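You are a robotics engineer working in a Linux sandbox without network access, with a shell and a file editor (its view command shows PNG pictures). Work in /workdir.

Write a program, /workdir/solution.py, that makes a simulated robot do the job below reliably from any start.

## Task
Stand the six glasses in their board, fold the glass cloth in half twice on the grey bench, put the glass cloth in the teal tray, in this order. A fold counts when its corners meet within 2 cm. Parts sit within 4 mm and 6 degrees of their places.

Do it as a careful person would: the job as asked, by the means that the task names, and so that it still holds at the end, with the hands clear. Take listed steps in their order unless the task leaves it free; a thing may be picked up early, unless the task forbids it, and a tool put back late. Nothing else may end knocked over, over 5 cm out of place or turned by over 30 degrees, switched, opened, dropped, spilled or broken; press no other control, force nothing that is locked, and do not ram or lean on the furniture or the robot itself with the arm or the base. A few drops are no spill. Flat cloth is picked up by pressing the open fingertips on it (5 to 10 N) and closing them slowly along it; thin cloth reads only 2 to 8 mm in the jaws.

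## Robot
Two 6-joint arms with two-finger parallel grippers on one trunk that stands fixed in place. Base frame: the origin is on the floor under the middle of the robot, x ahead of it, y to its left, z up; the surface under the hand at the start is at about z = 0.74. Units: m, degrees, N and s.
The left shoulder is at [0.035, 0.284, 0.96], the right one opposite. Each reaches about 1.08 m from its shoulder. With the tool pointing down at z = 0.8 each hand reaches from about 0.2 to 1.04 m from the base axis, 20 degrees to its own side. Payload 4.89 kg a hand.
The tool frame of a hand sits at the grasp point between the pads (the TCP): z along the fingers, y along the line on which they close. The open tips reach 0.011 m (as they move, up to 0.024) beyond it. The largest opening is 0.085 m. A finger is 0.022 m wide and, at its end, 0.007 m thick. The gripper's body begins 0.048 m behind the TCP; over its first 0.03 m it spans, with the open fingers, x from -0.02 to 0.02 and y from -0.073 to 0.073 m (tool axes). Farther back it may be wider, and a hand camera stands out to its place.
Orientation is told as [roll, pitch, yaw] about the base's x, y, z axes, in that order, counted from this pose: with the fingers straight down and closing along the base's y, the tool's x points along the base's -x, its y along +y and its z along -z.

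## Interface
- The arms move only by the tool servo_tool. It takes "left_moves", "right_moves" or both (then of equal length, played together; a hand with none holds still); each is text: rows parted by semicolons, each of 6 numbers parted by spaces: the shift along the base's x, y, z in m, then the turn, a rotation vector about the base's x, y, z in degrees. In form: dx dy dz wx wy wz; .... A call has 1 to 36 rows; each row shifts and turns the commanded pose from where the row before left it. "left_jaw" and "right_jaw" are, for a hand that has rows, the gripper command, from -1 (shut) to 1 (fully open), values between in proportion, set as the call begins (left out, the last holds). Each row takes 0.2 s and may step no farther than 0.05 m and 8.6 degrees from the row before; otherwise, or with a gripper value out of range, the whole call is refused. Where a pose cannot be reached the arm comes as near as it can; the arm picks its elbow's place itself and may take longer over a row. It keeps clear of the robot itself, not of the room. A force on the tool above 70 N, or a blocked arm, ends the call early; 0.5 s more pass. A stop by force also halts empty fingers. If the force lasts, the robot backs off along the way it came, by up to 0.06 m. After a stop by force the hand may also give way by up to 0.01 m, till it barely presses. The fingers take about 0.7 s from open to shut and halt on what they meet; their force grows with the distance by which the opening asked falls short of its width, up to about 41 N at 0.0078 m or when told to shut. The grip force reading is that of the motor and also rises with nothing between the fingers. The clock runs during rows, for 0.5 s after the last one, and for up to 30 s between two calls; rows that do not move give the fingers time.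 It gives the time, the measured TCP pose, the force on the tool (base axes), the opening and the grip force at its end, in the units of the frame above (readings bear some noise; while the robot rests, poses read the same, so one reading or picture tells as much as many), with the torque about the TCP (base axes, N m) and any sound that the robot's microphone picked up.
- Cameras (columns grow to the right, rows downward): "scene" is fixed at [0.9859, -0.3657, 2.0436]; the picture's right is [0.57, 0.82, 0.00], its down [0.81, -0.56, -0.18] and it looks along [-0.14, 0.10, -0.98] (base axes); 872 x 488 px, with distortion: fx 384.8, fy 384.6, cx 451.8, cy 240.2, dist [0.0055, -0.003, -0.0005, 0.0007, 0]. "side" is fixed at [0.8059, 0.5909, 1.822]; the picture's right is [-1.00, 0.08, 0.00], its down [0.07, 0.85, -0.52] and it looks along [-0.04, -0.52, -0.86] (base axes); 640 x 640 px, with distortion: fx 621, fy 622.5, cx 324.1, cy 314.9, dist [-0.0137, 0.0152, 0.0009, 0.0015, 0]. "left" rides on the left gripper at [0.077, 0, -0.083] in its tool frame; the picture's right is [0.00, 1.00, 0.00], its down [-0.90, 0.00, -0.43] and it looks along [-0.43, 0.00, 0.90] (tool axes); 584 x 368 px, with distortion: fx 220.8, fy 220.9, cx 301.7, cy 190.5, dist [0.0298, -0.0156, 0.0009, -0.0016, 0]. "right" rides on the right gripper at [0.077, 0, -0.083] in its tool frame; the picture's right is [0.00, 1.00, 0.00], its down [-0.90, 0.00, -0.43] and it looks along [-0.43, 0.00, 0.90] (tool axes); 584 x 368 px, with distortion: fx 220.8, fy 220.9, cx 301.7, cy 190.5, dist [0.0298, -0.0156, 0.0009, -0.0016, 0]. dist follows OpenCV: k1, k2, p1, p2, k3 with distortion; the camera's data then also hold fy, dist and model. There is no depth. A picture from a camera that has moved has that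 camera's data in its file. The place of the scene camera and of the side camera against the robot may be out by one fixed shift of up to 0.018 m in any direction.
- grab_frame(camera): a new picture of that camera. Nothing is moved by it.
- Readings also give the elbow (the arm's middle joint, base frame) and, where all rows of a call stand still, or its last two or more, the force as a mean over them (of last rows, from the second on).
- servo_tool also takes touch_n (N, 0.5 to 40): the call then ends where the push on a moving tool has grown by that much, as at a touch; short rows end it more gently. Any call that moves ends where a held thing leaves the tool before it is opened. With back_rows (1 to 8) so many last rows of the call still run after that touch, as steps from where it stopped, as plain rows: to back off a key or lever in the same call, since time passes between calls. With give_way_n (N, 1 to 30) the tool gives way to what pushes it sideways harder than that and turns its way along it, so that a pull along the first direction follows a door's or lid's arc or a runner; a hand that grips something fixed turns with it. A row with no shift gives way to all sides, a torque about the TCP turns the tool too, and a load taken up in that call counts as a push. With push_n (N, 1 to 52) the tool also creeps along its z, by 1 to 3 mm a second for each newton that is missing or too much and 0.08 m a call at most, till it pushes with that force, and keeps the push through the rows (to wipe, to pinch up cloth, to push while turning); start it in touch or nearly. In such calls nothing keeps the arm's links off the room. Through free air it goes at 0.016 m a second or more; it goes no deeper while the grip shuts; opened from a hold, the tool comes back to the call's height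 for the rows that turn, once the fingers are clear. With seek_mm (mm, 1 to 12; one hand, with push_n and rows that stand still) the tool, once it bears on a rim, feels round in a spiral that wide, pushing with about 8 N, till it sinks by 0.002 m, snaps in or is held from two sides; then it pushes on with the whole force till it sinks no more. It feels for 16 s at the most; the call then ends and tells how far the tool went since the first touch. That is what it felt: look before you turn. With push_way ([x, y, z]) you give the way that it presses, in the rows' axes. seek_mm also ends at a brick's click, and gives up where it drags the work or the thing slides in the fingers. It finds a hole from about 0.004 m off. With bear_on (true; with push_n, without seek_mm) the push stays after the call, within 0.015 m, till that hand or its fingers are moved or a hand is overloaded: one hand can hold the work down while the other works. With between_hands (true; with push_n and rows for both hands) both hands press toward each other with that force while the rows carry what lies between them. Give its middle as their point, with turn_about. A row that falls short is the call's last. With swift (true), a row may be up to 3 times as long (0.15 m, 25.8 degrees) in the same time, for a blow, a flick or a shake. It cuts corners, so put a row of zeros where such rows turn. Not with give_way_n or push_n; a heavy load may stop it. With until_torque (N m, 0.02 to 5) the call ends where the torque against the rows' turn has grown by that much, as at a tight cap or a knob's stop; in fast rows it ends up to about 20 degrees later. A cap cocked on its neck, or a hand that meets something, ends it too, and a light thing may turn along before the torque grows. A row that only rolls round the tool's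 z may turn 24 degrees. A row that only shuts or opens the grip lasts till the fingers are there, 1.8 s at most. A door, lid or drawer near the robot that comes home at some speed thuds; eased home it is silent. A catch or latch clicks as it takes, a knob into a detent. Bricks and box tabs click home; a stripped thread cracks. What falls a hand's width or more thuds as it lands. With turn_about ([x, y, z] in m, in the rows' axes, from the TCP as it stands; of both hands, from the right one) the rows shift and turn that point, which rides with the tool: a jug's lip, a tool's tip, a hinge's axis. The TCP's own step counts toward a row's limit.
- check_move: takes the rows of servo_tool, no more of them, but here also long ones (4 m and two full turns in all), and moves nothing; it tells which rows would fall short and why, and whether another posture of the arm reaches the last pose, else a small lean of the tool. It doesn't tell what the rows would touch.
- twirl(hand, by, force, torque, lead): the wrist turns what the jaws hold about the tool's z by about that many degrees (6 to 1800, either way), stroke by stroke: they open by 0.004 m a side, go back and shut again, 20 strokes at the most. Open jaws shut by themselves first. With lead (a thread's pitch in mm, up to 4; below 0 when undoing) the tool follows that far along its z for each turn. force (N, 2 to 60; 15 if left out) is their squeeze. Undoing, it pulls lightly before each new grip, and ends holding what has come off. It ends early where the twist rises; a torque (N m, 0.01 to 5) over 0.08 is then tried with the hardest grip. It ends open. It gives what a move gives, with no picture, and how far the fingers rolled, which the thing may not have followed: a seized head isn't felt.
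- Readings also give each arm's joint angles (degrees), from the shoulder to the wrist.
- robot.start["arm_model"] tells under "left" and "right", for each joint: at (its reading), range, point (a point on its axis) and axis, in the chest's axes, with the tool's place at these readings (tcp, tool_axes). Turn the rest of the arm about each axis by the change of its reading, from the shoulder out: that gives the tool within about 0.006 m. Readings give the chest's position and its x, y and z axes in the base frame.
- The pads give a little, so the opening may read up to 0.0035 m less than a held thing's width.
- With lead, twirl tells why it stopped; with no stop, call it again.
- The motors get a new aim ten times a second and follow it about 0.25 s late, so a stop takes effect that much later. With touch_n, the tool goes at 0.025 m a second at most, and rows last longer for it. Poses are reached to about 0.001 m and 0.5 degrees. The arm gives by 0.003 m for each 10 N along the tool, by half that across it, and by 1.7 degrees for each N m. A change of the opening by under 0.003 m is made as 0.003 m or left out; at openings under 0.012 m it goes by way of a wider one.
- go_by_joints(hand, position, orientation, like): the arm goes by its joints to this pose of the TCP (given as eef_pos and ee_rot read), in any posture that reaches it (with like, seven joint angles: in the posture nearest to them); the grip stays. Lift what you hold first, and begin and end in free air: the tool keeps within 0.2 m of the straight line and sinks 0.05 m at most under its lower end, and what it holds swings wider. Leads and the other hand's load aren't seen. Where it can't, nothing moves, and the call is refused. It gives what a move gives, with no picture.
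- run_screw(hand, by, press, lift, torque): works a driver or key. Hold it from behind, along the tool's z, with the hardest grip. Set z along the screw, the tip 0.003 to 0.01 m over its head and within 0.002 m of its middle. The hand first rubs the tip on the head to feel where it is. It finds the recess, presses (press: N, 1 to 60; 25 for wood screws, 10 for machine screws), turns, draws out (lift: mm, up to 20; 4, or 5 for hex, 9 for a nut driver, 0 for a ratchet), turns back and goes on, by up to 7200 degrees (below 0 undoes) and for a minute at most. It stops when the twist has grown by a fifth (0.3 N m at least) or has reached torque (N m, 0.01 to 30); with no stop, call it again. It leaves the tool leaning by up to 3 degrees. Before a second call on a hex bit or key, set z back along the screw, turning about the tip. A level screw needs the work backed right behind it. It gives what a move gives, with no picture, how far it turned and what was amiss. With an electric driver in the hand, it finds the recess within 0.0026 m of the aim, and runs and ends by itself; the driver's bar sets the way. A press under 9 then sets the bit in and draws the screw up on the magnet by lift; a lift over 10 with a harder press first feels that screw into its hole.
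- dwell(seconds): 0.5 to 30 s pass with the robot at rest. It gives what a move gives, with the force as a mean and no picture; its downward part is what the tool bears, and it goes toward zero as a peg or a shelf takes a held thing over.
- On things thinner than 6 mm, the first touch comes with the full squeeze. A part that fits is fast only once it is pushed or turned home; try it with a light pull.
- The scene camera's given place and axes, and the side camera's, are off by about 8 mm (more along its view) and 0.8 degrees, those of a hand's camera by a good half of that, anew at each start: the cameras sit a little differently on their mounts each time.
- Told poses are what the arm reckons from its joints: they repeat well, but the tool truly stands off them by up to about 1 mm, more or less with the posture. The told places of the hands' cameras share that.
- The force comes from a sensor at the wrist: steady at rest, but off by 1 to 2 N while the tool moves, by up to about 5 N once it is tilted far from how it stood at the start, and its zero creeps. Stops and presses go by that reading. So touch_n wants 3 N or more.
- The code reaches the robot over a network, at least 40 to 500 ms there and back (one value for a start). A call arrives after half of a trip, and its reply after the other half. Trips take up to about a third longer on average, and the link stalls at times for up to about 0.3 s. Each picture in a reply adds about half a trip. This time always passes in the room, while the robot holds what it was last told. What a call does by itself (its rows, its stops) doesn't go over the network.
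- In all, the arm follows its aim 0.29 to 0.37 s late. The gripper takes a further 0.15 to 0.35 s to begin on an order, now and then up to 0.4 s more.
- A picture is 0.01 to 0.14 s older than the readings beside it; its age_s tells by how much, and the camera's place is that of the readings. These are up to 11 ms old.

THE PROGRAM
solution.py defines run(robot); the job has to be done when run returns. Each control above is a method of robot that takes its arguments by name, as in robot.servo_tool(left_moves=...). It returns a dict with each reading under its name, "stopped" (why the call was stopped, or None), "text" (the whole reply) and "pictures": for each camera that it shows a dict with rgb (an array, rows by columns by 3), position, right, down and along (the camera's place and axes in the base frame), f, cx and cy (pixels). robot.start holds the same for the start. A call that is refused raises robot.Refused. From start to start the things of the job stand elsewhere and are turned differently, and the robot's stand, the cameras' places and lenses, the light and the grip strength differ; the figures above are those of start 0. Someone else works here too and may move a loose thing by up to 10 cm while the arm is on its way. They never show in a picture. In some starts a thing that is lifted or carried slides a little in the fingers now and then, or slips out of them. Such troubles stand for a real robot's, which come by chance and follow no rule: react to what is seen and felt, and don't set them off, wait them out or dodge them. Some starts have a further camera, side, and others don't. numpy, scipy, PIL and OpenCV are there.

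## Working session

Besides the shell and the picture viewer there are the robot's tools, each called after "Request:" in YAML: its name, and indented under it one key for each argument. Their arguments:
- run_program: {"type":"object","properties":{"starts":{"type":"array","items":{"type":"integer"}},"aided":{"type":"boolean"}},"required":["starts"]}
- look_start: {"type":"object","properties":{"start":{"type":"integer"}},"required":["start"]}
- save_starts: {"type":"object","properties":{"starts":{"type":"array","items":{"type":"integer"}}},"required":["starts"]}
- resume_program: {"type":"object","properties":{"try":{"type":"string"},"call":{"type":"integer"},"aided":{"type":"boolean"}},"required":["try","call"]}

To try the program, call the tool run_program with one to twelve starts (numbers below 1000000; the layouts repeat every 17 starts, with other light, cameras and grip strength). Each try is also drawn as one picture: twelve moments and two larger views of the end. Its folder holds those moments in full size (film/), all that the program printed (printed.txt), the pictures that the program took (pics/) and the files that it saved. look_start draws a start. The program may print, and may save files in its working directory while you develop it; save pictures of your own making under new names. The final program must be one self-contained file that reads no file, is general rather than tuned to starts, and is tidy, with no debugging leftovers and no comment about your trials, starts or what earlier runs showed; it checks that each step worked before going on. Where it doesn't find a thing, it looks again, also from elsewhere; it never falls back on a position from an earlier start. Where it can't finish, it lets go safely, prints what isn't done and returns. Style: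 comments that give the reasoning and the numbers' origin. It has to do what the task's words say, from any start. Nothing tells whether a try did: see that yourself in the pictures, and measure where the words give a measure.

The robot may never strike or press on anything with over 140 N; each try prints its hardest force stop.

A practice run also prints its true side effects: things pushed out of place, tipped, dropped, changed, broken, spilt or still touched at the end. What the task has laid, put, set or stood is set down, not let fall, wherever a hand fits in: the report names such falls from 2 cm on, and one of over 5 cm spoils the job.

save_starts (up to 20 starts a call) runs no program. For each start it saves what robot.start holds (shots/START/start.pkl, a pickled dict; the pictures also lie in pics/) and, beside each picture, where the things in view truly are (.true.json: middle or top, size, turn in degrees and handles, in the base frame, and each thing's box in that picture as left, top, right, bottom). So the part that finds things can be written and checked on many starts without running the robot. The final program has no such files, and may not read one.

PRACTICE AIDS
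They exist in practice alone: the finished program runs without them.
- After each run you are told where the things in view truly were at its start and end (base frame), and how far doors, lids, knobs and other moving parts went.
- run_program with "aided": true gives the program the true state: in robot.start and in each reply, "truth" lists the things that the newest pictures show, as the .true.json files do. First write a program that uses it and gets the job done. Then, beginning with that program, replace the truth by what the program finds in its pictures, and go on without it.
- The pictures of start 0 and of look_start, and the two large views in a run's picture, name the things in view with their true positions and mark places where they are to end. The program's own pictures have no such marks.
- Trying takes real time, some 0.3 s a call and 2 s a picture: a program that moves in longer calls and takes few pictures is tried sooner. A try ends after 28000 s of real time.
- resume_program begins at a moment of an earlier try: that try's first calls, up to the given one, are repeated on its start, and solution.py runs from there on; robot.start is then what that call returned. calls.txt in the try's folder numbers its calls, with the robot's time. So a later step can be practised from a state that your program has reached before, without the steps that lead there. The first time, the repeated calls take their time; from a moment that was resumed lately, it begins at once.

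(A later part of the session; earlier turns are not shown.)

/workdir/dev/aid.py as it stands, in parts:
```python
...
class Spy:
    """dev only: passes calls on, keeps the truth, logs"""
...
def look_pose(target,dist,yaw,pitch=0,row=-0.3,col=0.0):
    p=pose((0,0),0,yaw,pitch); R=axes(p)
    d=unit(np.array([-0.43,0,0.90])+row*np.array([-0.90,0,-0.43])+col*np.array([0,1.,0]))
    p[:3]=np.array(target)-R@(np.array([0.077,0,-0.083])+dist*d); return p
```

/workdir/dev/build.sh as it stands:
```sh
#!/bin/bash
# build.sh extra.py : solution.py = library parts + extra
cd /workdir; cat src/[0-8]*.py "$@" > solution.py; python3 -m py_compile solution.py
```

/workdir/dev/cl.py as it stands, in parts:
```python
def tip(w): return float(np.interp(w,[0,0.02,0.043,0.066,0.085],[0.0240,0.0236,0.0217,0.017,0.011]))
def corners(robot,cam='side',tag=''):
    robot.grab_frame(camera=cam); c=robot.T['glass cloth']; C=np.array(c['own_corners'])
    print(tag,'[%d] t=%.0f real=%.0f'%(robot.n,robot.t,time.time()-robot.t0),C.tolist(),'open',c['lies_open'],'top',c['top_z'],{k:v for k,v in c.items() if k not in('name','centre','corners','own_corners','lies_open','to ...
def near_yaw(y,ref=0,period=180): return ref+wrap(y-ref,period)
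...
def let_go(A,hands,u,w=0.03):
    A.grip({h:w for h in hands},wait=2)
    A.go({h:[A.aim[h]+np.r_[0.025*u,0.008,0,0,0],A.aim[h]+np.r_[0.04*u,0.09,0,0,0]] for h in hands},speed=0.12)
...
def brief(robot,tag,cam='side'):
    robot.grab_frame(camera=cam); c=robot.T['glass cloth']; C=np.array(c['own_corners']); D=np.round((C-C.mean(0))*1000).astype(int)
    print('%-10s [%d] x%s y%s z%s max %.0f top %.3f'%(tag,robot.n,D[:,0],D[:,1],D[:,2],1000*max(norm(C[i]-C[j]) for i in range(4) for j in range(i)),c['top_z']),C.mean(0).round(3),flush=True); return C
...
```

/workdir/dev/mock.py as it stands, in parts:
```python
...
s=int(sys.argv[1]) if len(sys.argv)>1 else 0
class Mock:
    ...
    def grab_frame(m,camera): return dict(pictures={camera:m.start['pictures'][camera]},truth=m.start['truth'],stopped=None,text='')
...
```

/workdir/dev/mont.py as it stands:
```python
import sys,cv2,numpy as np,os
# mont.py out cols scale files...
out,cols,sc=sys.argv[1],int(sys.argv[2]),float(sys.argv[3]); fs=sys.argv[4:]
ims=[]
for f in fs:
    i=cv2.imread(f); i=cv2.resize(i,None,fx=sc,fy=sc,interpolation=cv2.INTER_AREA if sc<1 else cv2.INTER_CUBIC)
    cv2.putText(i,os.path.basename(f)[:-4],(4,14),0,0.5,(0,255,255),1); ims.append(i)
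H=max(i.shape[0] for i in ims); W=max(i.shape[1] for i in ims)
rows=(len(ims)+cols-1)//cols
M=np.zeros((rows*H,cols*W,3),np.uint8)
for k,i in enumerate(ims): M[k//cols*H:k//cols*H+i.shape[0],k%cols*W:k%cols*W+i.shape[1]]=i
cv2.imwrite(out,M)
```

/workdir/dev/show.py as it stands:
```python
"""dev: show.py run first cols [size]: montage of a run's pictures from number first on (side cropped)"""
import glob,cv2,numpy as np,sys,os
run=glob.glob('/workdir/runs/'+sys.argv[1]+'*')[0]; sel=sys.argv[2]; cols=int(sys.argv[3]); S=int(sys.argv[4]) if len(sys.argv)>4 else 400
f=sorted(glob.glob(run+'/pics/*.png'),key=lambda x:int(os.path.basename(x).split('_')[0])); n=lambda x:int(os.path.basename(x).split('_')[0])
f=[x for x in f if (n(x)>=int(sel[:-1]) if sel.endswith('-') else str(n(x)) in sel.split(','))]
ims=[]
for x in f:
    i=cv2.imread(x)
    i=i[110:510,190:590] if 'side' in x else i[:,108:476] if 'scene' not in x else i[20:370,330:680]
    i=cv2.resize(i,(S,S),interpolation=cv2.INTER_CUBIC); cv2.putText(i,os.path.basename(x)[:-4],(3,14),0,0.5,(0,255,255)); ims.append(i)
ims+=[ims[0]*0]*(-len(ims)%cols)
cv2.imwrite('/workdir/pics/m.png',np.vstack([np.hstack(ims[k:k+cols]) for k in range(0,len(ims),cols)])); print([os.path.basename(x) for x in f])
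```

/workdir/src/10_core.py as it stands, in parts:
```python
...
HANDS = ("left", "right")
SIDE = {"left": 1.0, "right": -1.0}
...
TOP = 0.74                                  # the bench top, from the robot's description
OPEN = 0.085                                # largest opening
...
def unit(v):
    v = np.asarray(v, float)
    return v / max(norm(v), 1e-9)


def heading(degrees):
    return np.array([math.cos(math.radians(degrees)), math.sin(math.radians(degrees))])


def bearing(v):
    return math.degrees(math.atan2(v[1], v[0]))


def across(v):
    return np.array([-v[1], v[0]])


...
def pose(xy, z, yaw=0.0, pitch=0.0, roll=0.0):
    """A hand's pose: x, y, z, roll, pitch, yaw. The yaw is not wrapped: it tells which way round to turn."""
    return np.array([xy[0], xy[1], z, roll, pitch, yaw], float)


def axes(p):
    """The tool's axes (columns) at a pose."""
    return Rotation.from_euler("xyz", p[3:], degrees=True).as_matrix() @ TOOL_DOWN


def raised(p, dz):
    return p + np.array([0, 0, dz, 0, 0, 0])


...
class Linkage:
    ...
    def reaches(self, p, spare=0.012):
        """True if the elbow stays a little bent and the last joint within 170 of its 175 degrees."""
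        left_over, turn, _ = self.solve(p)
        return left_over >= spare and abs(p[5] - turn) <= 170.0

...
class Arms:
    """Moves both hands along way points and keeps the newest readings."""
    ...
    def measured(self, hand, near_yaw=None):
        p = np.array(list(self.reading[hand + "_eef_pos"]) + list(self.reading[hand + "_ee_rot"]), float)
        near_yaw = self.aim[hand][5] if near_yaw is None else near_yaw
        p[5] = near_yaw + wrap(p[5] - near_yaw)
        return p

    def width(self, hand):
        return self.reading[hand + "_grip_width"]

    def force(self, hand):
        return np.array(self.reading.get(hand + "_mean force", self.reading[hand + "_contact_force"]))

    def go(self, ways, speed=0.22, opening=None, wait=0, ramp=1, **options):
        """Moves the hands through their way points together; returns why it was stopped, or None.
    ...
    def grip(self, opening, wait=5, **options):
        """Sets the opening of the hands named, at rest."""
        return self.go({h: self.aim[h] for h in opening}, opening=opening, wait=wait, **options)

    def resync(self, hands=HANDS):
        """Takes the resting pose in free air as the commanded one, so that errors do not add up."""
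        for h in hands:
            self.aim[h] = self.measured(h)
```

View /workdir/pics/m.png

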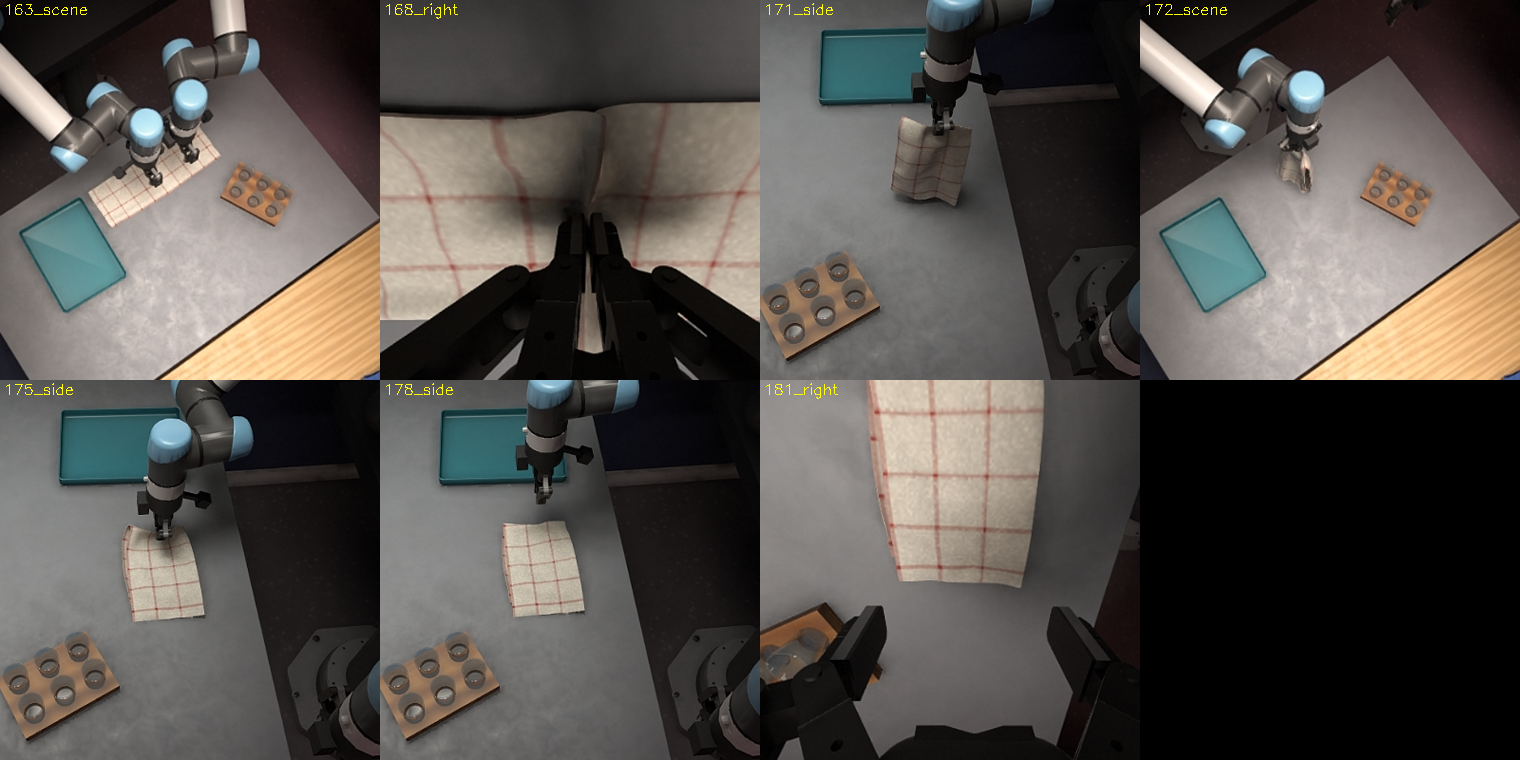

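```bash
cd /workdir && cat >> dev/cl.py <<'EOF'
def tip_pose(xy,z,yaw,pitch,w=0.0):
    p=pose(xy,z,yaw,pitch); p[:3]-=tip(w)*axes(p)[:,2]; return p
def pinch2(A,spots,w=0.035,push=8,z=TOP):
    """spots: hand->(xy,yaw,pitch)"""
    P={h:tip_pose(s[0],z+0.005+0.011*abs(math.sin(math.radians(s[2]))),s[1],s[2],w) for h,s in spots.items()}
    back=lambda p,d:p-np.r_[d*axes(p)[:,2],0,0,0]
    A.go({h:[back(p,0.15),back(p,0.03),raised(p,-0.002)] for h,p in P.items()},opening={h:w for h in P})
    print('  at',[(h,(A.measured(h)-P[h]).round(3).tolist()) for h in P])
    for k in range(3):
        A.go({h:A.aim[h] for h in P},wait=4,push_n=push,push_way=[0,0,-1])
        if min(A.force(h)[2] for h in P)>0.7*push: break
    A.grip({h:0 for h in P},wait=1,push_n=push,push_way=[0,0,-1]); print('  shut',[(h,'%.4f %.1f %.4f'%(A.measured(h)[2],A.force(h)[2],A.width(h))) for h in P],A.reading['t'])
def lay_pts(L,h_end,slide):
    t=np.linspace(0,1,16)**2; x=t*(L-h_end+0.012); c=slide*(1.35*(1-np.exp(-x/0.022))-0.35*t-1); return list(zip(x-0.012+c,L+0.012-x))
EOF
cat > dev/x.py <<'EOF'

def run(robot):
    robot=Spy(robot); A=Arms(robot); C=corners(robot,'scene')
    a=unit(C[0,:2]-C[3,:2]); n=across(a); m=C[:,:2].mean(0)
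    print(A.aim)
    A.go({'left':pose((0.75,0.25),0.95,-180,20),'right':pose((0.5,-0.25),0.95,0,20)})
    print(axes(A.aim['right'])[:,2],axes(A.aim['left'])[:,2])
    S={'left':(m+0.027*n,bearing(n)-360*(bearing(n)>0),-20),'right':(m+0.113*n,bearing(-n),-20)}
    pinch2(A,S); corners(robot,'side','pinched')
    A.go({h:raised(A.aim[h],0.22) for h in HANDS},speed=0.15,ramp=3,wait=1); brief(robot,'up'); robot.grab_frame(camera='scene')
    u=heading(-90); O=np.array([0.66,0.04])
    W={h:[tip_pose(O+SIDE[h]*0.044*across(u)+d*u,TOP+0.004+z,-180 if h=='left' else 0,-20) for d,z in lay_pts(0.203,0.005,0.06)] for h in HANDS}
    A.go({h:w[0] for h,w in W.items()},speed=0.12,ramp=4,wait=2); brief(robot,'ready'); print(A.force('left'),A.force('right'))
    A.go({h:w[1:] for h,w in W.items()},speed=0.1,ramp=2); brief(robot,'laid')
    let_go(A,HANDS,u,0.024); A.resync(); brief(robot,'free')
EOF
sed -i "s/-180,20),'right':pose((0.5,-0.25),0.95,0,20)/-180,-20),'right':pose((0.5,-0.25),0.95,0,-20)/" dev/x.py
dev/build.sh dev/aid.py dev/cl.py dev/x.py && python3 dev/mock.py 0 | cut -c1-200
```

```text
 [1] t=0 real=0 [[0.655, -0.058, 0.755], [0.741, -0.105, 0.742], [0.697, -0.145, 0.794], [0.507, -0.246, 0.744]] open 0.26 top 0.8 
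{'left': array([0.5242, 0.1996, 1.0127, 0.    , 0.    , 0.1   ]), 'right': array([ 0.5767, -0.3207,  1.0552,  0.    ,  0.    ,  0.    ])}
[ 0.342   0.     -0.9397] [-0.342  -0.     -0.9397]
  at [('left', [-0.0, -0.0, -0.002, 0.0, -0.0, -0.0]), ('right', [0.0, 0.0, -0.002, 0.0, -0.0, -0.0])]
  shut [('left', '0.7678 0.0 0.0020'), ('right', '0.7678 0.0 0.0020')] 14.200000000000001
pinched [8] t=14 real=0 [[0.655, -0.058, 0.755], [0.741, -0.105, 0.742], [0.697, -0.145, 0.794], [0.507, -0.246, 0.744]] open 0.26 top 0.8 
up         [10] x[   5   91   47 -143] y[  81   34   -6 -107] z[ -4 -17  35 -15] max 273 top 0.800 [ 0.65  -0.138  0.759]
ready      [13] x[   5   91   47 -143] y[  81   34   -6 -107] z[ -4 -17  35 -15] max 273 top 0.800 [ 0.65  -0.138  0.759]
[0. 0. 0.] [0. 0. 0.]
laid       [15] x[   5   91   47 -143] y[  81   34   -6 -107] z[ -4 -17  35 -15] max 273 top 0.800 [ 0.65  -0.138  0.759]
free       [18] x[   5   91   47 -143] y[  81   34   -6 -107] z[ -4 -17  35 -15] max 273 top 0.800 [ 0.65  -0.138  0.759]
```

Request:
resume_program:
  try: "018_start0"
  call: 129
  aided: true

```text
start 0: the program ran to its end; ended at 249 s after 18 calls; force stops 1, the hardest at 89 N; side effects: none; picture: runs/022_start0/film.png
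truly, at the start (base frame, m): tasting board middle [0.894, 0.167, 0.75], turned -154.0 degrees; tasting glass middle [0.617, -0.039, 0.77], turned -131.0 degrees; tasting glass middle [0.7, 0.235, 0.77], turned 172.0 degrees; tasting glass middle [0.541, 0.29, 0.77], turned -137.0 degrees; tasting glass middle [0.581, 0.105, 0.77], turned -35.0 degrees; tasting glass middle [0.691, 0.316, 0.77], turned -8.0 degrees; tasting glass middle [0.746, -0.007, 0.77], turned -59.0 degrees; glass cloth middle [0.657, -0.157, 0.761], its own corners [[0.655, -0.058, 0.755], [0.741, -0.105, 0.742], [0.697, -0.145, 0.794], [0.507, -0.246, 0.744]], 26% lying open; grey bench top [0.83, -0.15, 0.74], turned -90.0 degrees; linen tray top [0.722, -0.43, 0.744], turned -93.0 degrees; teal tray middle [0.722, -0.43, 0.752], turned -93.0 degrees
truly, at the end (base frame, m): tasting board middle [0.894, 0.167, 0.75], turned -154.0 degrees; tasting glass middle [0.851, 0.11, 0.776], turned -131.0 degrees; tasting glass middle [0.966, 0.164, 0.776], turned 170.0 degrees; tasting glass middle [0.823, 0.167, 0.776], turned -137.0 degrees; tasting glass middle [0.88, 0.194, 0.776], turned -35.0 degrees; tasting glass middle [0.909, 0.137, 0.776], turned -8.0 degrees; tasting glass middle [0.937, 0.223, 0.776], turned -59.0 degrees; glass cloth middle [0.666, -0.108, 0.744], its own corners [[0.778, 0.06, 0.741], [0.745, 0.087, 0.741], [0.717, -0.308, 0.748], [0.726, -0.307, 0.747]], 47% lying open; grey bench top [0.83, -0.15, 0.74], turned -90.0 degrees; linen tray top [0.722, -0.43, 0.744], turned -93.0 degrees; teal tray middle [0.722, -0.43, 0.752], turned -93.0 degrees
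 [1] t=0 real=2 [[0.722, 0.153, 0.742], [0.717, 0.151, 0.741], [0.711, -0.282, 0.748], [0.721, -0.28, 0.747]] open 0.5 top 0.757 
{'left': array([  0.6602,   0.0014,   0.9035,  -0.1   ,   0.    , -90.2   ]), 'right': array([ 0.6604, -0.1212,  0.9043,  0.1   ,  0.2   , 90.1   ])}
   [2] ['left hand out of reach, approached as far as the arm can: row 14 (row 14: joint 6 at its end (1 is at the shoulder); short by 0.006 m and 2.0 degrees)']
[ 0.342   0.     -0.9397] [-0.342  -0.     -0.9397]
   [3] ['left hand out of reach, approached as far as the arm can: row 8 (row 8: joint 3 at its end (1 is at the shoulder); short by 0.028 m and 0.0 degrees)']
  at [('left', [0.048, 0.022, 0.143, 0.0, 0.7, 2.032]), ('right', [-0.05, -0.0, 0.138, -0.2, 0.0, -0.268])]
  shut [('left', '0.8746 -0.2 0.0000'), ('right', '0.8689 0.5 0.0000')] 236.6
pinched [8] t=237 real=20 [[0.722, 0.153, 0.742], [0.717, 0.151, 0.741], [0.711, -0.282, 0.748], [0.721, -0.28, 0.747]] open 0.5 top 0.757 
   [9] ['left hand out of reach, approached as far as the arm can: row 4 (row 4: joint 3 at its end (1 is at the shoulder); short by 0.019 m and 0.0 degrees)']
up         [10] x[ 4 -1 -7  3] y[ 218  216 -217 -216] z[-2 -3  4  3] max 435 top 0.757 [ 0.718 -0.064  0.744]
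ready      [13] x[ 4 -1 -7  3] y[ 218  216 -217 -216] z[-2 -3  4  3] max 435 top 0.757 [ 0.718 -0.064  0.744]
[-0.54 -0.56  0.69] [-0.01  0.21  0.34]
   [14 t=245.3] STOP stopped in row 12 (left hand): the force on the tool passed its limit at 89 N (the readings are from after the
laid       [15] x[ 21  16 -24 -14] y[ 200  198 -199 -198] z[-2 -3  4  3] max 402 top 0.765 [ 0.737 -0.097  0.744]
free       [18] x[ 36   3 -25 -16] y[ 177  204 -191 -190] z[-3 -3  4  3] max 396 top 0.771 [ 0.742 -0.117  0.744]
```

```bash
cd /workdir && cat > dev/x.py <<'EOF'

def run(robot):
    robot=Spy(robot); A=Arms(robot); C=corners(robot,'scene')
    a=unit(C[0,:2]-C[3,:2]); n=across(a); m=C[:,:2].mean(0)
    far,near='right','left'; PT={far:-8,near:-27}; Y={far:180,near:0}
    A.go({near:pose((0.5,0.15),0.92,0,PT[near]),far:pose((0.69,-0.15),0.92,180,PT[far])})
    S={far:(m+0.027*n,near_yaw(bearing(n),180,360),PT[far]),near:(m+0.113*n,bearing(-n),PT[near])}
    u=heading(90); O=np.array([0.66,-0.13])
    W={h:[tip_pose(O+(0.044 if h==far else -0.044)*heading(0)+d*u,TOP+0.004+z,Y[h],PT[h]) for d,z in lay_pts(0.203,0.005,0.06)] for h in HANDS}
    assert all(A.linkage[h].reaches(p) for h in HANDS for p in W[h])
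    pinch2(A,S); corners(robot,'side','pinched')
    assert min(A.width(h) for h in HANDS)>0.001
    A.go({h:raised(A.aim[h],0.22) for h in HANDS},speed=0.15,ramp=3,wait=1); brief(robot,'up'); robot.grab_frame(camera='scene')
    A.go({h:w[0] for h,w in W.items()},speed=0.12,ramp=4,wait=2); brief(robot,'ready'); print(A.force('left'),A.force('right'))
    A.go({h:w[1:] for h,w in W.items()},speed=0.1,ramp=2); brief(robot,'laid')
    let_go(A,HANDS,u,0.024); A.resync(); brief(robot,'free')
EOF
dev/build.sh dev/aid.py dev/cl.py dev/x.py && python3 dev/mock.py 0 | cut -c1-100 | tail -2
```

```text
 [1] t=0 real=0 [[0.655, -0.058, 0.755], [0.741, -0.105, 0.742], [0.697, -0.145, 0.794], [0.507, -0.Traceback (most recent call last):
  File "/workdir/dev/mock.py", line 25, in <module>
    runpy.run_path('/workdir/solution.py')['run'](Mock())
    ~~~~~~~~~~~~~~~~~~~~~~~~~~~~~~~~~~~~~~~~~~~~~^^^^^^^^
  File "/workdir/solution.py", line 489, in run
    assert all(A.linkage[h].reaches(p) for h in HANDS for p in W[h])
           ~~~^^^^^^^^^^^^^^^^^^^^^^^^^^^^^^^^^^^^^^^^^^^^^^^^^^^^^^
AssertionError
```

Request:
resume_program:
  try: "018_start0"
  call: 129
  aided: true

```text
start 0: the program crashed; ended at 228 s after 2 calls; force stops 0; side effects: none; picture: runs/023_start0/film.png
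truly, at the start (base frame, m): tasting board middle [0.894, 0.167, 0.75], turned -154.0 degrees; tasting glass middle [0.617, -0.039, 0.77], turned -131.0 degrees; tasting glass middle [0.7, 0.235, 0.77], turned 172.0 degrees; tasting glass middle [0.541, 0.29, 0.77], turned -137.0 degrees; tasting glass middle [0.581, 0.105, 0.77], turned -35.0 degrees; tasting glass middle [0.691, 0.316, 0.77], turned -8.0 degrees; tasting glass middle [0.746, -0.007, 0.77], turned -59.0 degrees; glass cloth middle [0.657, -0.157, 0.761], its own corners [[0.655, -0.058, 0.755], [0.741, -0.105, 0.742], [0.697, -0.145, 0.794], [0.507, -0.246, 0.744]], 26% lying open; grey bench top [0.83, -0.15, 0.74], turned -90.0 degrees; linen tray top [0.722, -0.43, 0.744], turned -93.0 degrees; teal tray middle [0.722, -0.43, 0.752], turned -93.0 degrees
truly, at the end (base frame, m): tasting board middle [0.894, 0.167, 0.75], turned -154.0 degrees; tasting glass middle [0.851, 0.11, 0.776], turned -131.0 degrees; tasting glass middle [0.966, 0.164, 0.776], turned 170.0 degrees; tasting glass middle [0.823, 0.167, 0.776], turned -137.0 degrees; tasting glass middle [0.88, 0.194, 0.776], turned -35.0 degrees; tasting glass middle [0.909, 0.137, 0.776], turned -8.0 degrees; tasting glass middle [0.937, 0.223, 0.776], turned -59.0 degrees; glass cloth middle [0.652, -0.065, 0.743], its own corners [[0.722, 0.153, 0.742], [0.717, 0.151, 0.741], [0.711, -0.282, 0.748], [0.721, -0.28, 0.747]], 50% lying open; grey bench top [0.83, -0.15, 0.74], turned -90.0 degrees; linen tray top [0.722, -0.43, 0.744], turned -93.0 degrees; teal tray middle [0.722, -0.43, 0.752], turned -93.0 degrees
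 [1] t=0 real=2 [[0.722, 0.153, 0.742], [0.717, 0.151, 0.741], [0.711, -0.282, 0.748], [0.721, -0.28, 0.747]] open 0.5 top 0.757 
Traceback (most recent call last):
  File "solution.py", line 489, in run
    assert all(A.linkage[h].reaches(p) for h in HANDS for p in W[h])
           ~~~^^^^^^^^^^^^^^^^^^^^^^^^^^^^^^^^^^^^^^^^^^^^^^^^^^^^^^
AssertionError
```

```bash
cd /workdir && sed -i "s/O=np.array(\[0.66,-0.13\])/O=np.array([0.64,-0.08])/; s/PT={far:-8,near:-27}/PT={far:-8,near:-24}/" dev/x.py && dev/build.sh dev/aid.py dev/cl.py dev/x.py && python3 dev/mock.py 0 | cut -c1-100 | tail -2
```

```text
laid       [15] x[   5   91   47 -143] y[  81   34   -6 -107] z[ -4 -17  35 -15] max 273 top 0.800 [
free       [18] x[   5   91   47 -143] y[  81   34   -6 -107] z[ -4 -17  35 -15] max 273 top 0.800 [
```

Request:
resume_program:
  try: "018_start0"
  call: 129
  aided: true

```text
start 0: the program ran to its end; ended at 254 s after 16 calls; force stops 0; side effects: none; picture: runs/024_start0/film.png
truly, at the start (base frame, m): tasting board middle [0.894, 0.167, 0.75], turned -154.0 degrees; tasting glass middle [0.617, -0.039, 0.77], turned -131.0 degrees; tasting glass middle [0.7, 0.235, 0.77], turned 172.0 degrees; tasting glass middle [0.541, 0.29, 0.77], turned -137.0 degrees; tasting glass middle [0.581, 0.105, 0.77], turned -35.0 degrees; tasting glass middle [0.691, 0.316, 0.77], turned -8.0 degrees; tasting glass middle [0.746, -0.007, 0.77], turned -59.0 degrees; glass cloth middle [0.657, -0.157, 0.761], its own corners [[0.655, -0.058, 0.755], [0.741, -0.105, 0.742], [0.697, -0.145, 0.794], [0.507, -0.246, 0.744]], 26% lying open; grey bench top [0.83, -0.15, 0.74], turned -90.0 degrees; linen tray top [0.722, -0.43, 0.744], turned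 -93.0 degrees; teal tray middle [0.722, -0.43, 0.752], turned -93.0 degrees
truly, at the end (base frame, m): tasting board middle [0.894, 0.167, 0.75], turned -154.0 degrees; tasting glass middle [0.851, 0.11, 0.776], turned -131.0 degrees; tasting glass middle [0.966, 0.164, 0.776], turned 170.0 degrees; tasting glass middle [0.823, 0.167, 0.776], turned -137.0 degrees; tasting glass middle [0.88, 0.194, 0.776], turned -35.0 degrees; tasting glass middle [0.909, 0.137, 0.776], turned -8.0 degrees; tasting glass middle [0.937, 0.223, 0.776], turned -59.0 degrees; glass cloth middle [0.638, 0.031, 0.745], its own corners [[0.702, -0.061, 0.741], [0.687, -0.08, 0.741], [0.693, -0.086, 0.747], [0.701, -0.084, 0.747]], 26% lying open; grey bench top [0.83, -0.15, 0.74], turned -90.0 degrees; linen tray top [0.722, -0.43, 0.744], turned -93.0 degrees
 [1] t=0 real=1 [[0.722, 0.153, 0.742], [0.717, 0.151, 0.741], [0.711, -0.282, 0.748], [0.721, -0.28, 0.747]] open 0.5 top 0.757 
  at [('right', [0.0, -0.0, -0.001, 0.0, -0.2, 0.032]), ('left', [0.0, -0.001, -0.001, 0.2, 0.1, -0.168])]
  shut [('right', '0.7673 8.4 0.0056'), ('left', '0.7679 7.9 0.0037')] 238.1
pinched [6] t=238 real=39 [[0.724, 0.137, 0.742], [0.719, 0.135, 0.741], [0.715, -0.264, 0.748], [0.724, -0.263, 0.747]] open 0.46 top 0.763 
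up         [8] x[ 3 -6 -5  6] y[  5  10  -2 -14] z[-1 -2 -2  4] max 27 top 0.978 [ 0.696 -0.067  0.755]
ready      [11] x[ 4 -5 -4  7] y[  3   8  -2 -10] z[ 0 -2 -2  4] max 22 top 0.973 [ 0.692 -0.156  0.752]
[ 2.56  1.2  -0.62] [-2.42 -0.22 -0.63]
laid       [13] x[ 5 -9 -4  6] y[17 -2 -8 -7] z[-3 -3  3  3] max 27 top 0.766 [ 0.698 -0.079  0.744]
free       [16] x[ 6 -9 -3  5] y[17 -2 -8 -6] z[-3 -3  3  3] max 27 top 0.768 [ 0.696 -0.078  0.744]
```

```bash
cd /workdir && python3 dev/show.py 024 0- 4 380
```

```text
['164_scene.png', '170_side.png', '172_side.png', '173_scene.png', '175_side.png', '177_side.png', '180_side.png']
```

View /workdir/pics/m.png

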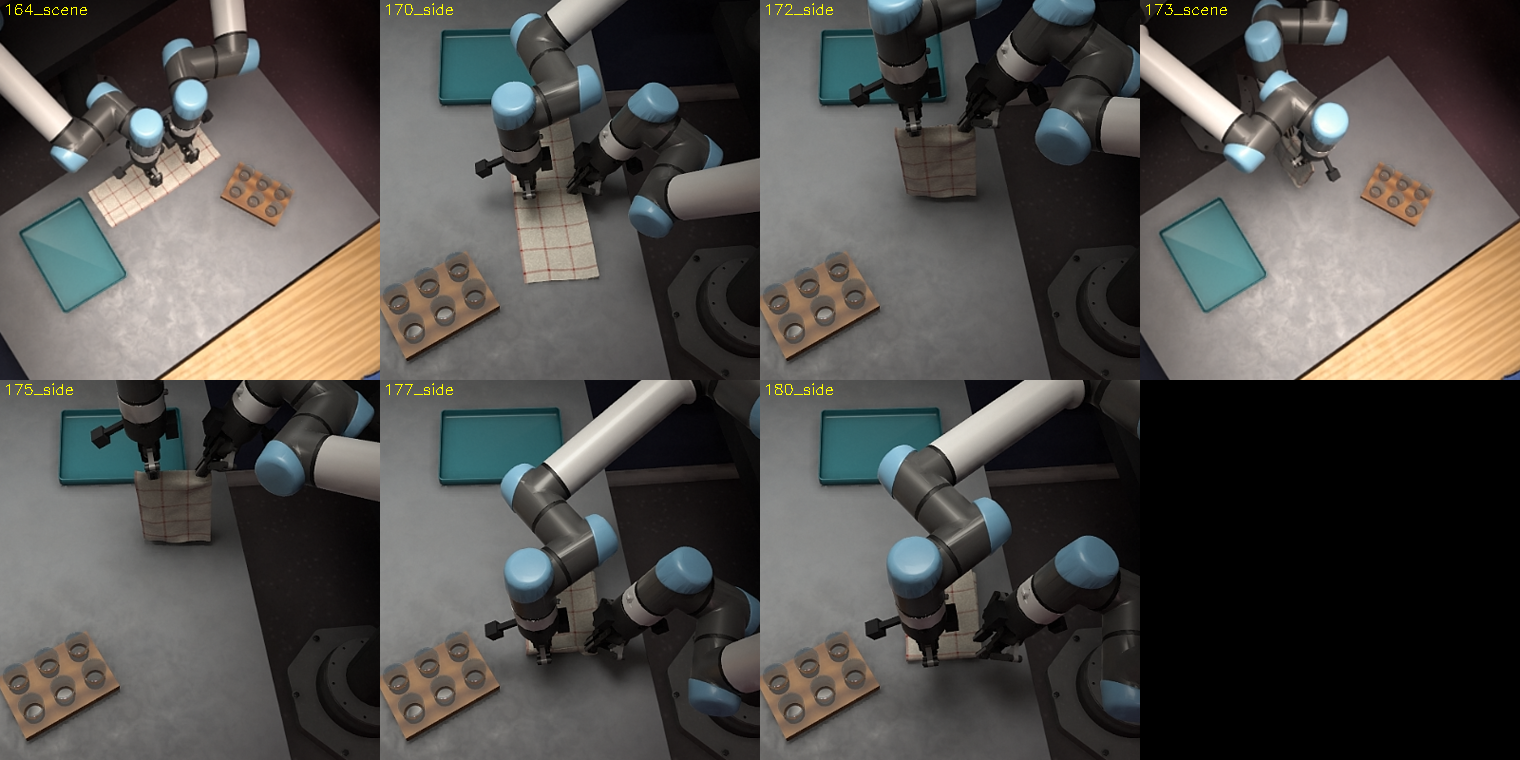

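```bash
cd /workdir && cat > dev/x.py <<'EOF'

def run(robot):
    robot=Spy(robot); A=Arms(robot); A.aim['right'][5]=near_yaw(A.aim['right'][5],180,360)
    u=heading(90)
    for k in range(3):
        A.go({h:A.aim[h]+np.r_[0.02*u,0,0,0,0] for h in HANDS},speed=0.1,ramp=1); brief(robot,'drag')
    let_go(A,HANDS,u,0.024); A.resync(); C=brief(robot,'free')
    A.go({'left':pose((0.5,0.4),1.0,0),'right':look_pose(C.mean(0),0.16,180,row=-0.1)},opening={'right':OPEN}); robot.grab_frame(camera='right')
    A.go({'right':look_pose(C.mean(0)+[0,0.17,0],0.16,180,row=-0.1)}); robot.grab_frame(camera='right')
EOF
dev/build.sh dev/aid.py dev/cl.py dev/x.py && python3 dev/mock.py 0 | cut -c1-100 | tail -1
```

```text
free       [9] x[   5   91   47 -143] y[  81   34   -6 -107] z[ -4 -17  35 -15] max 273 top 0.800 [ 
```

Request:
resume_program:
  try: "024_start0"
  call: 142
  aided: true

```text
start 0: the program ran to its end; ended at 262 s after 13 calls; force stops 0; side effects: none; picture: runs/025_start0/film.png
truly, at the start (base frame, m): tasting board middle [0.894, 0.167, 0.75], turned -154.0 degrees; tasting glass middle [0.617, -0.039, 0.77], turned -131.0 degrees; tasting glass middle [0.7, 0.235, 0.77], turned 172.0 degrees; tasting glass middle [0.541, 0.29, 0.77], turned -137.0 degrees; tasting glass middle [0.581, 0.105, 0.77], turned -35.0 degrees; tasting glass middle [0.691, 0.316, 0.77], turned -8.0 degrees; tasting glass middle [0.746, -0.007, 0.77], turned -59.0 degrees; glass cloth middle [0.657, -0.157, 0.761], its own corners [[0.655, -0.058, 0.755], [0.741, -0.105, 0.742], [0.697, -0.145, 0.794], [0.507, -0.246, 0.744]], 26% lying open; grey bench top [0.83, -0.15, 0.74], turned -90.0 degrees; linen tray top [0.722, -0.43, 0.744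], turned -93.0 degrees; teal tray middle [0.722, -0.43, 0.752], turned -93.0 degrees
truly, at the end (base frame, m): tasting board middle [0.894, 0.167, 0.75], turned -154.0 degrees; tasting glass middle [0.851, 0.11, 0.776], turned -131.0 degrees; tasting glass middle [0.966, 0.164, 0.776], turned 170.0 degrees; tasting glass middle [0.823, 0.167, 0.776], turned -137.0 degrees; tasting glass middle [0.88, 0.194, 0.776], turned -35.0 degrees; tasting glass middle [0.909, 0.137, 0.776], turned -8.0 degrees; tasting glass middle [0.937, 0.223, 0.776], turned -59.0 degrees; glass cloth middle [0.639, 0.092, 0.745], its own corners [[0.703, -0.002, 0.741], [0.688, -0.02, 0.741], [0.695, -0.026, 0.747], [0.71, -0.017, 0.747]], 27% lying open; grey bench top [0.83, -0.15, 0.74], turned -90.0 degrees; linen tray top [0.722, -0.43, 0.744], turned -93.0 degrees
drag       [2] x[ 5 -9 -3  6] y[17 -2 -8 -7] z[-3 -3  3  4] max 27 top 0.765 [ 0.698 -0.059  0.744]
drag       [4] x[ 5 -9 -3  6] y[17 -2 -8 -7] z[-3 -3  3  4] max 27 top 0.765 [ 0.698 -0.039  0.744]
drag       [6] x[ 5 -9 -3  6] y[16 -2 -8 -6] z[-3 -3  3  4] max 27 top 0.765 [ 0.698 -0.02   0.744]
   [8] ['right hand out of reach, approached as far as the arm can: row 6 (row 6: joint 3 at its end (1 is at the shoulder); short by 0.012 m and 0.0 degrees)']
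free       [9] x[  4 -11  -4  11] y[ 14  -4 -10  -1] z[-3 -3  3  3] max 26 top 0.767 [ 0.699 -0.016  0.744]
```

```bash
cd /workdir && python3 dev/mont.py pics/m.png 2 1.3 runs/025_start0/pics/*right.png
```

```text
(no output)
```

View /workdir/pics/m.png

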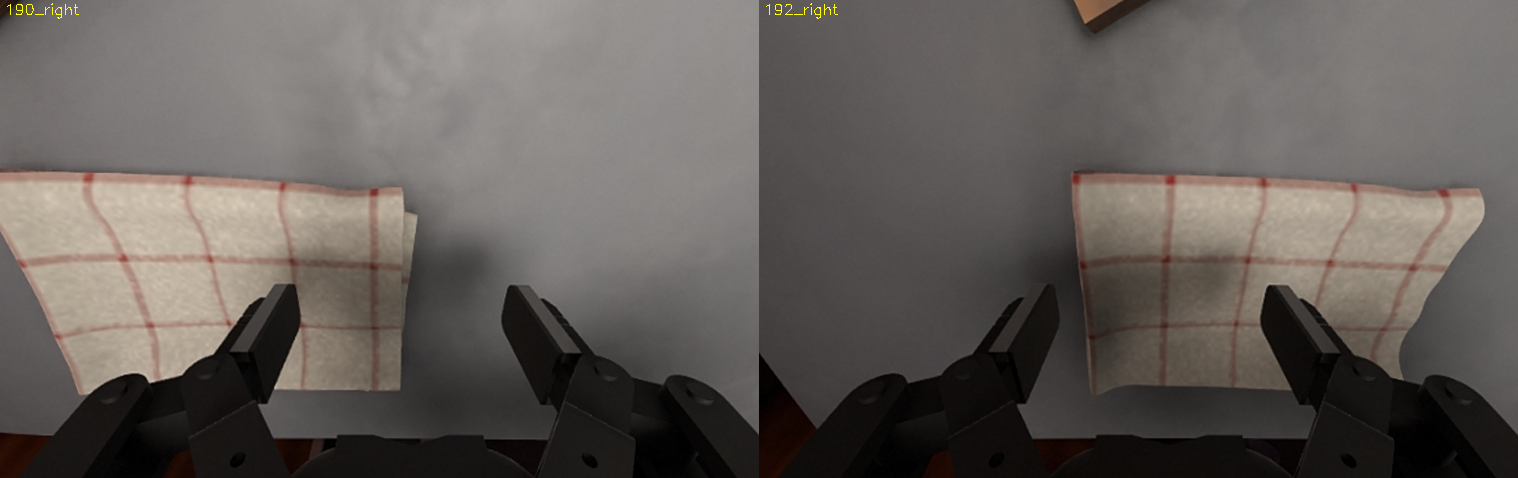

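```bash
cd /workdir && cat > dev/x.py <<'EOF'

def run(robot):
    robot=Spy(robot); A=Arms(robot); A.aim['right'][5]=near_yaw(A.aim['right'][5],180,360)
    far,near='right','left'; PT={far:-8,near:-24}; Y={far:180,near:0}; u=heading(90); O=np.array([0.64,-0.08])
    P=lambda d,z:{h:tip_pose(O+(0.044 if h==far else -0.044)*heading(0)+d*u,TOP+0.004+z,Y[h],PT[h]) for h in HANDS}
    def show(d,z):
        robot.grab_frame(camera='side'); C=np.array(robot.T['glass cloth']['own_corners']); print('%.3f %.3f'%(d,z),np.round((C[:,1]-O[1])*1000),np.round((C[:,2]-TOP)*1000))
    pts=lay_pts(0.203,0.005,0.06)
    for k in (3,4,5,6,8,10,12,15):
        A.go(P(*pts[k]),speed=0.1,ramp=0); show(*pts[k])
    A.go(P(0.05,0.16)); A.go(P(-0.07,0.25),wait=3); show(-0.07,0.25)
EOF
dev/build.sh dev/aid.py dev/cl.py dev/x.py && python3 dev/mock.py 0 | cut -c1-100 | tail -1
```

```text
-0.070 0.250 [  22.  -25.  -65. -166.] [15.  2. 54.  4.]
```

Request:
resume_program:
  try: "024_start0"
  call: 140
  aided: true

```text
start 0: the program ran to its end; ended at 260 s after 19 calls; force stops 0; side effects: glass cloth is still touched; picture: runs/026_start0/film.png
truly, at the start (base frame, m): tasting board middle [0.894, 0.167, 0.75], turned -154.0 degrees; tasting glass middle [0.617, -0.039, 0.77], turned -131.0 degrees; tasting glass middle [0.7, 0.235, 0.77], turned 172.0 degrees; tasting glass middle [0.541, 0.29, 0.77], turned -137.0 degrees; tasting glass middle [0.581, 0.105, 0.77], turned -35.0 degrees; tasting glass middle [0.691, 0.316, 0.77], turned -8.0 degrees; tasting glass middle [0.746, -0.007, 0.77], turned -59.0 degrees; glass cloth middle [0.657, -0.157, 0.761], its own corners [[0.655, -0.058, 0.755], [0.741, -0.105, 0.742], [0.697, -0.145, 0.794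], [0.507, -0.246, 0.744]], 26% lying open; grey bench top [0.83, -0.15, 0.74], turned -90.0 degrees; linen tray top [0.722, -0.43, 0.744], turned -93.0 degrees; teal tray middle [0.722, -0.43, 0.752], turned -93.0 degrees
truly, at the end (base frame, m): tasting board middle [0.894, 0.167, 0.75], turned -154.0 degrees; tasting glass middle [0.851, 0.11, 0.776], turned -131.0 degrees; tasting glass middle [0.966, 0.164, 0.776], turned 170.0 degrees; tasting glass middle [0.823, 0.167, 0.776], turned -137.0 degrees; tasting glass middle [0.88, 0.194, 0.776], turned -35.0 degrees; tasting glass middle [0.909, 0.137, 0.776], turned -8.0 degrees; tasting glass middle [0.937, 0.223, 0.776], turned -59.0 degrees; glass cloth middle [0.639, -0.151, 0.897], its own corners [[0.7, -0.143, 0.789], [0.694, -0.142, 0.785], [0.694, -0.149, 0.787], [0.7, -0.157, 0.792]], 5% lying open; grey bench top [0.83, -0.15, 0.74], turned -90.0 degrees; linen tray top [0.722, -0.43, 0.744], turned -93.0 degrees; teal tray middle [0.722, -0.43, 0.752], turned -93.0 degrees
-0.039 0.207 [-33. -28. -35. -49.] [5. 3. 3. 9.]
-0.019 0.200 [-25. -22. -29. -41.] [1. 1. 1. 4.]
0.002 0.192 [-15. -24. -32. -40.] [1. 1. 1. 1.]
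0.022 0.181 [ -6. -21. -29. -40.] [1. 1. 1. 1.]
0.057 0.155 [ -6. -22. -29. -39.] [1. 1. 4. 2.]
0.092 0.122 [ -5. -21. -28. -36.] [1. 1. 5. 5.]
0.130 0.081 [ -4. -20. -27. -33.] [1. 1. 6. 7.]
0.198 0.005 [15. -1. -6. -5.] [1. 1. 6. 8.]
-0.070 0.250 [-67. -65. -72. -79.] [49. 45. 47. 52.]
```

```bash
cd /workdir && cat >> dev/cl.py <<'EOF'
def glide(L,h_end,s1=6,p1=0.016,s2=2,p2=0.035,clear=0.010,s3=0.85):
    """(d,z): d=0 where the hand is at first touch"""
    pen=np.array([-clear,p1,p2,L-h_end]); d=np.array([-clear*s1,p1*s1,p1*s1+(p2-p1)*s2,p1*s1+(p2-p1)*s2+(L-h_end-p2)*s3]); return list(zip(d,L-pen))
EOF
cat > dev/x.py <<'EOF'

def run(robot):
    robot=Spy(robot); A=Arms(robot); A.aim['right'][5]=near_yaw(A.aim['right'][5],180,360)
    far,near='right','left'; PT={far:-8,near:-24}; Y={far:180,near:0}; u=heading(90); O=np.array([0.63,-0.11])
    P=lambda d,z:{h:tip_pose(O+(0.044 if h==far else -0.044)*heading(0)+d*u,TOP+0.004+z,Y[h],PT[h]) for h in HANDS}
    for kw,sp in ((dict(),0.12),(dict(s1=4),0.12),(dict(s1=4),0.24)):
        pts=glide(0.203,0.005,**kw)
        A.go(P(*pts[0]),speed=0.12,ramp=3,wait=3); brief(robot,'up')
        A.go({h:[P(*p)[h] for p in pts[1:]] for h in HANDS},speed=sp,ramp=1); brief(robot,str(kw)); print(pts[-1])
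        A.go(P(0.08,0.17),speed=0.15)
EOF
dev/build.sh dev/aid.py dev/cl.py dev/x.py && python3 dev/mock.py 0 | cut -c1-100 | tail -1
```

```text
(np.float64(0.24055), np.float64(0.0050000000000000044))
```

Request:
resume_program:
  try: "024_start0"
  call: 140
  aided: true

```text
start 0: the program ran to its end; ended at 273 s after 15 calls; force stops 0; side effects: glass cloth is still touched; picture: runs/027_start0/film.png
truly, at the start (base frame, m): tasting board middle [0.894, 0.167, 0.75], turned -154.0 degrees; tasting glass middle [0.617, -0.039, 0.77], turned -131.0 degrees; tasting glass middle [0.7, 0.235, 0.77], turned 172.0 degrees; tasting glass middle [0.541, 0.29, 0.77], turned -137.0 degrees; tasting glass middle [0.581, 0.105, 0.77], turned -35.0 degrees; tasting glass middle [0.691, 0.316, 0.77], turned -8.0 degrees; tasting glass middle [0.746, -0.007, 0.77], turned -59.0 degrees; glass cloth middle [0.657, -0.157, 0.761], its own corners [[0.655, -0.058, 0.755], [0.741, -0.105, 0.742], [0.697, -0.145, 0.794], [0.507, -0.246, 0.744]], 26% lying open; grey bench top [0.83, -0.15, 0.74], turned -90.0 degrees; linen tray top [0.722, -0.43, 0.744], turned -93.0 degrees; teal tray middle [0.722, -0.43, 0.752], turned -93.0 degrees
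truly, at the end (base frame, m): tasting board middle [0.894, 0.167, 0.75], turned -154.0 degrees; tasting glass middle [0.851, 0.11, 0.776], turned -131.0 degrees; tasting glass middle [0.966, 0.164, 0.776], turned 170.0 degrees; tasting glass middle [0.823, 0.167, 0.776], turned -137.0 degrees; tasting glass middle [0.88, 0.194, 0.776], turned -35.0 degrees; tasting glass middle [0.909, 0.137, 0.776], turned -8.0 degrees; tasting glass middle [0.937, 0.223, 0.776], turned -59.0 degrees; glass cloth middle [0.629, -0.032, 0.821], its own corners [[0.694, -0.053, 0.741], [0.684, -0.071, 0.741], [0.688, -0.075, 0.744], [0.695, -0.071, 0.744]], 8% lying open; grey bench top [0.83, -0.15, 0.74], turned -90.0 degrees; linen tray top [0.722, -0.43, 0.744], turned -93.0 degrees; teal tray middle [0.722, -0.43, 0.752], turned -93.0 degrees
up         [2] x[ 4 -6 -4  7] y[  3   9  -3 -10] z[-1 -2 -3  4] max 24 top 0.974 [ 0.681 -0.175  0.752]
{}         [4] x[  6 -11  -3   9] y[16 -3 -8 -4] z[-3 -3  1  4] max 25 top 0.768 [ 0.689 -0.034  0.744]
(np.float64(0.27255), np.float64(0.0050000000000000044))
up         [7] x[ 3 -6 -4  5] y[  4   6   0 -10] z[ 1 -3 -2  4] max 21 top 0.974 [ 0.687 -0.153  0.751]
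{'s1': 4}  [9] x[ 5 -8 -4  6] y[16 -4 -7 -4] z[-4 -4  3  4] max 26 top 0.768 [ 0.69  -0.066  0.745]
(np.float64(0.24055), np.float64(0.0050000000000000044))
up         [12] x[ 2 -4 -3  5] y[  6   6   0 -12] z[ 1 -4 -3  5] max 22 top 0.974 [ 0.687 -0.152  0.751]
{'s1': 4}  [14] x[ 4 -7 -3  6] y[14 -4 -8 -3] z[-3 -3  3  4] max 24 top 0.768 [ 0.691 -0.067  0.744]
(np.float64(0.24055), np.float64(0.0050000000000000044))
```

```bash
cd /workdir && python3 - <<'EOF'
import glob,cv2,numpy as np
fs=sorted(glob.glob('runs/026_start0/pics/*side.png'))[:6]
ims=[cv2.resize(cv2.imread(f)[180:310,320:450],None,fx=3.8,fy=3.8,interpolation=cv2.INTER_CUBIC) for f in fs]
cv2.imwrite('pics/m.png',np.clip(np.vstack([np.hstack(ims[:3]),np.hstack(ims[3:])])*1.6,0,255).astype(np.uint8))
EOF
```

```text
(no output)
```

View /workdir/pics/m.png

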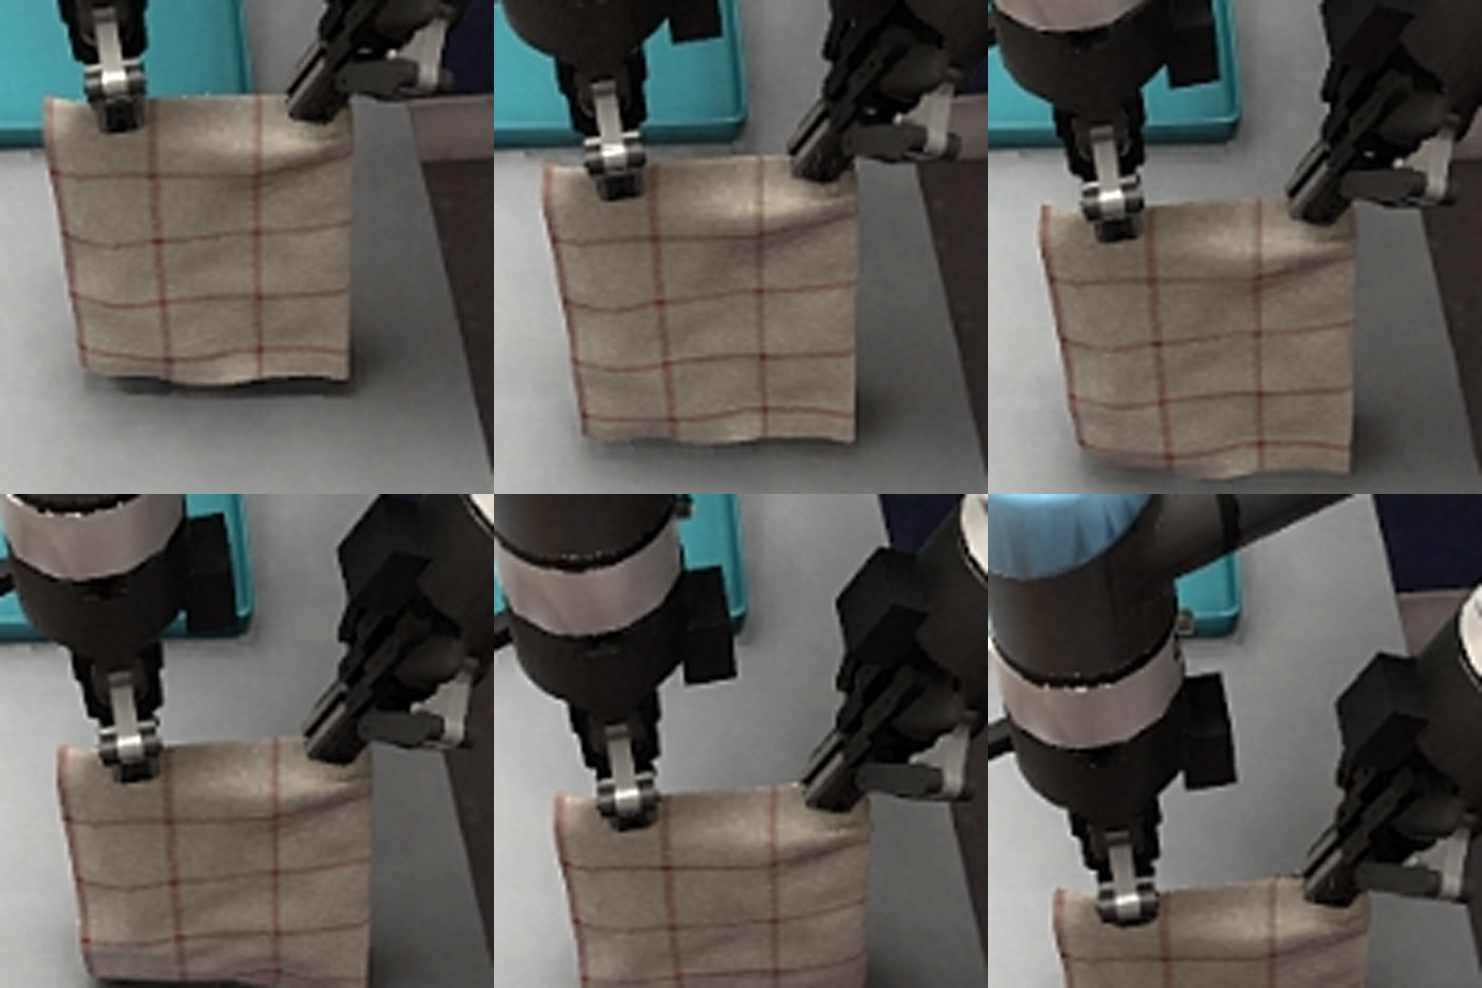

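```bash
cd /workdir && cat > dev/x.py <<'EOF'

def run(robot):
    robot=Spy(robot); A=Arms(robot); A.aim['right'][5]=near_yaw(A.aim['right'][5],180,360)
    A.go({'left':pose((0.5,0.4),1.0,0),'right':tip_pose((0.66,-0.06),0.83,180,-10)},opening={'right':OPEN})
    for y in (-0.06,0.02,0.10):
        for pt in (-38,-34,-30,-25,-20):
            p=tip_pose((0.66,y),0.785,180,pt,OPEN)
            if A.linkage['right'].reaches(p): break
        print(pt); A.go({'right':p}); robot.grab_frame(camera='right')
EOF
dev/build.sh dev/aid.py dev/cl.py dev/x.py && python3 dev/mock.py 0 | cut -c1-100 | tail -3
```

```text
-38
-38
-30
```

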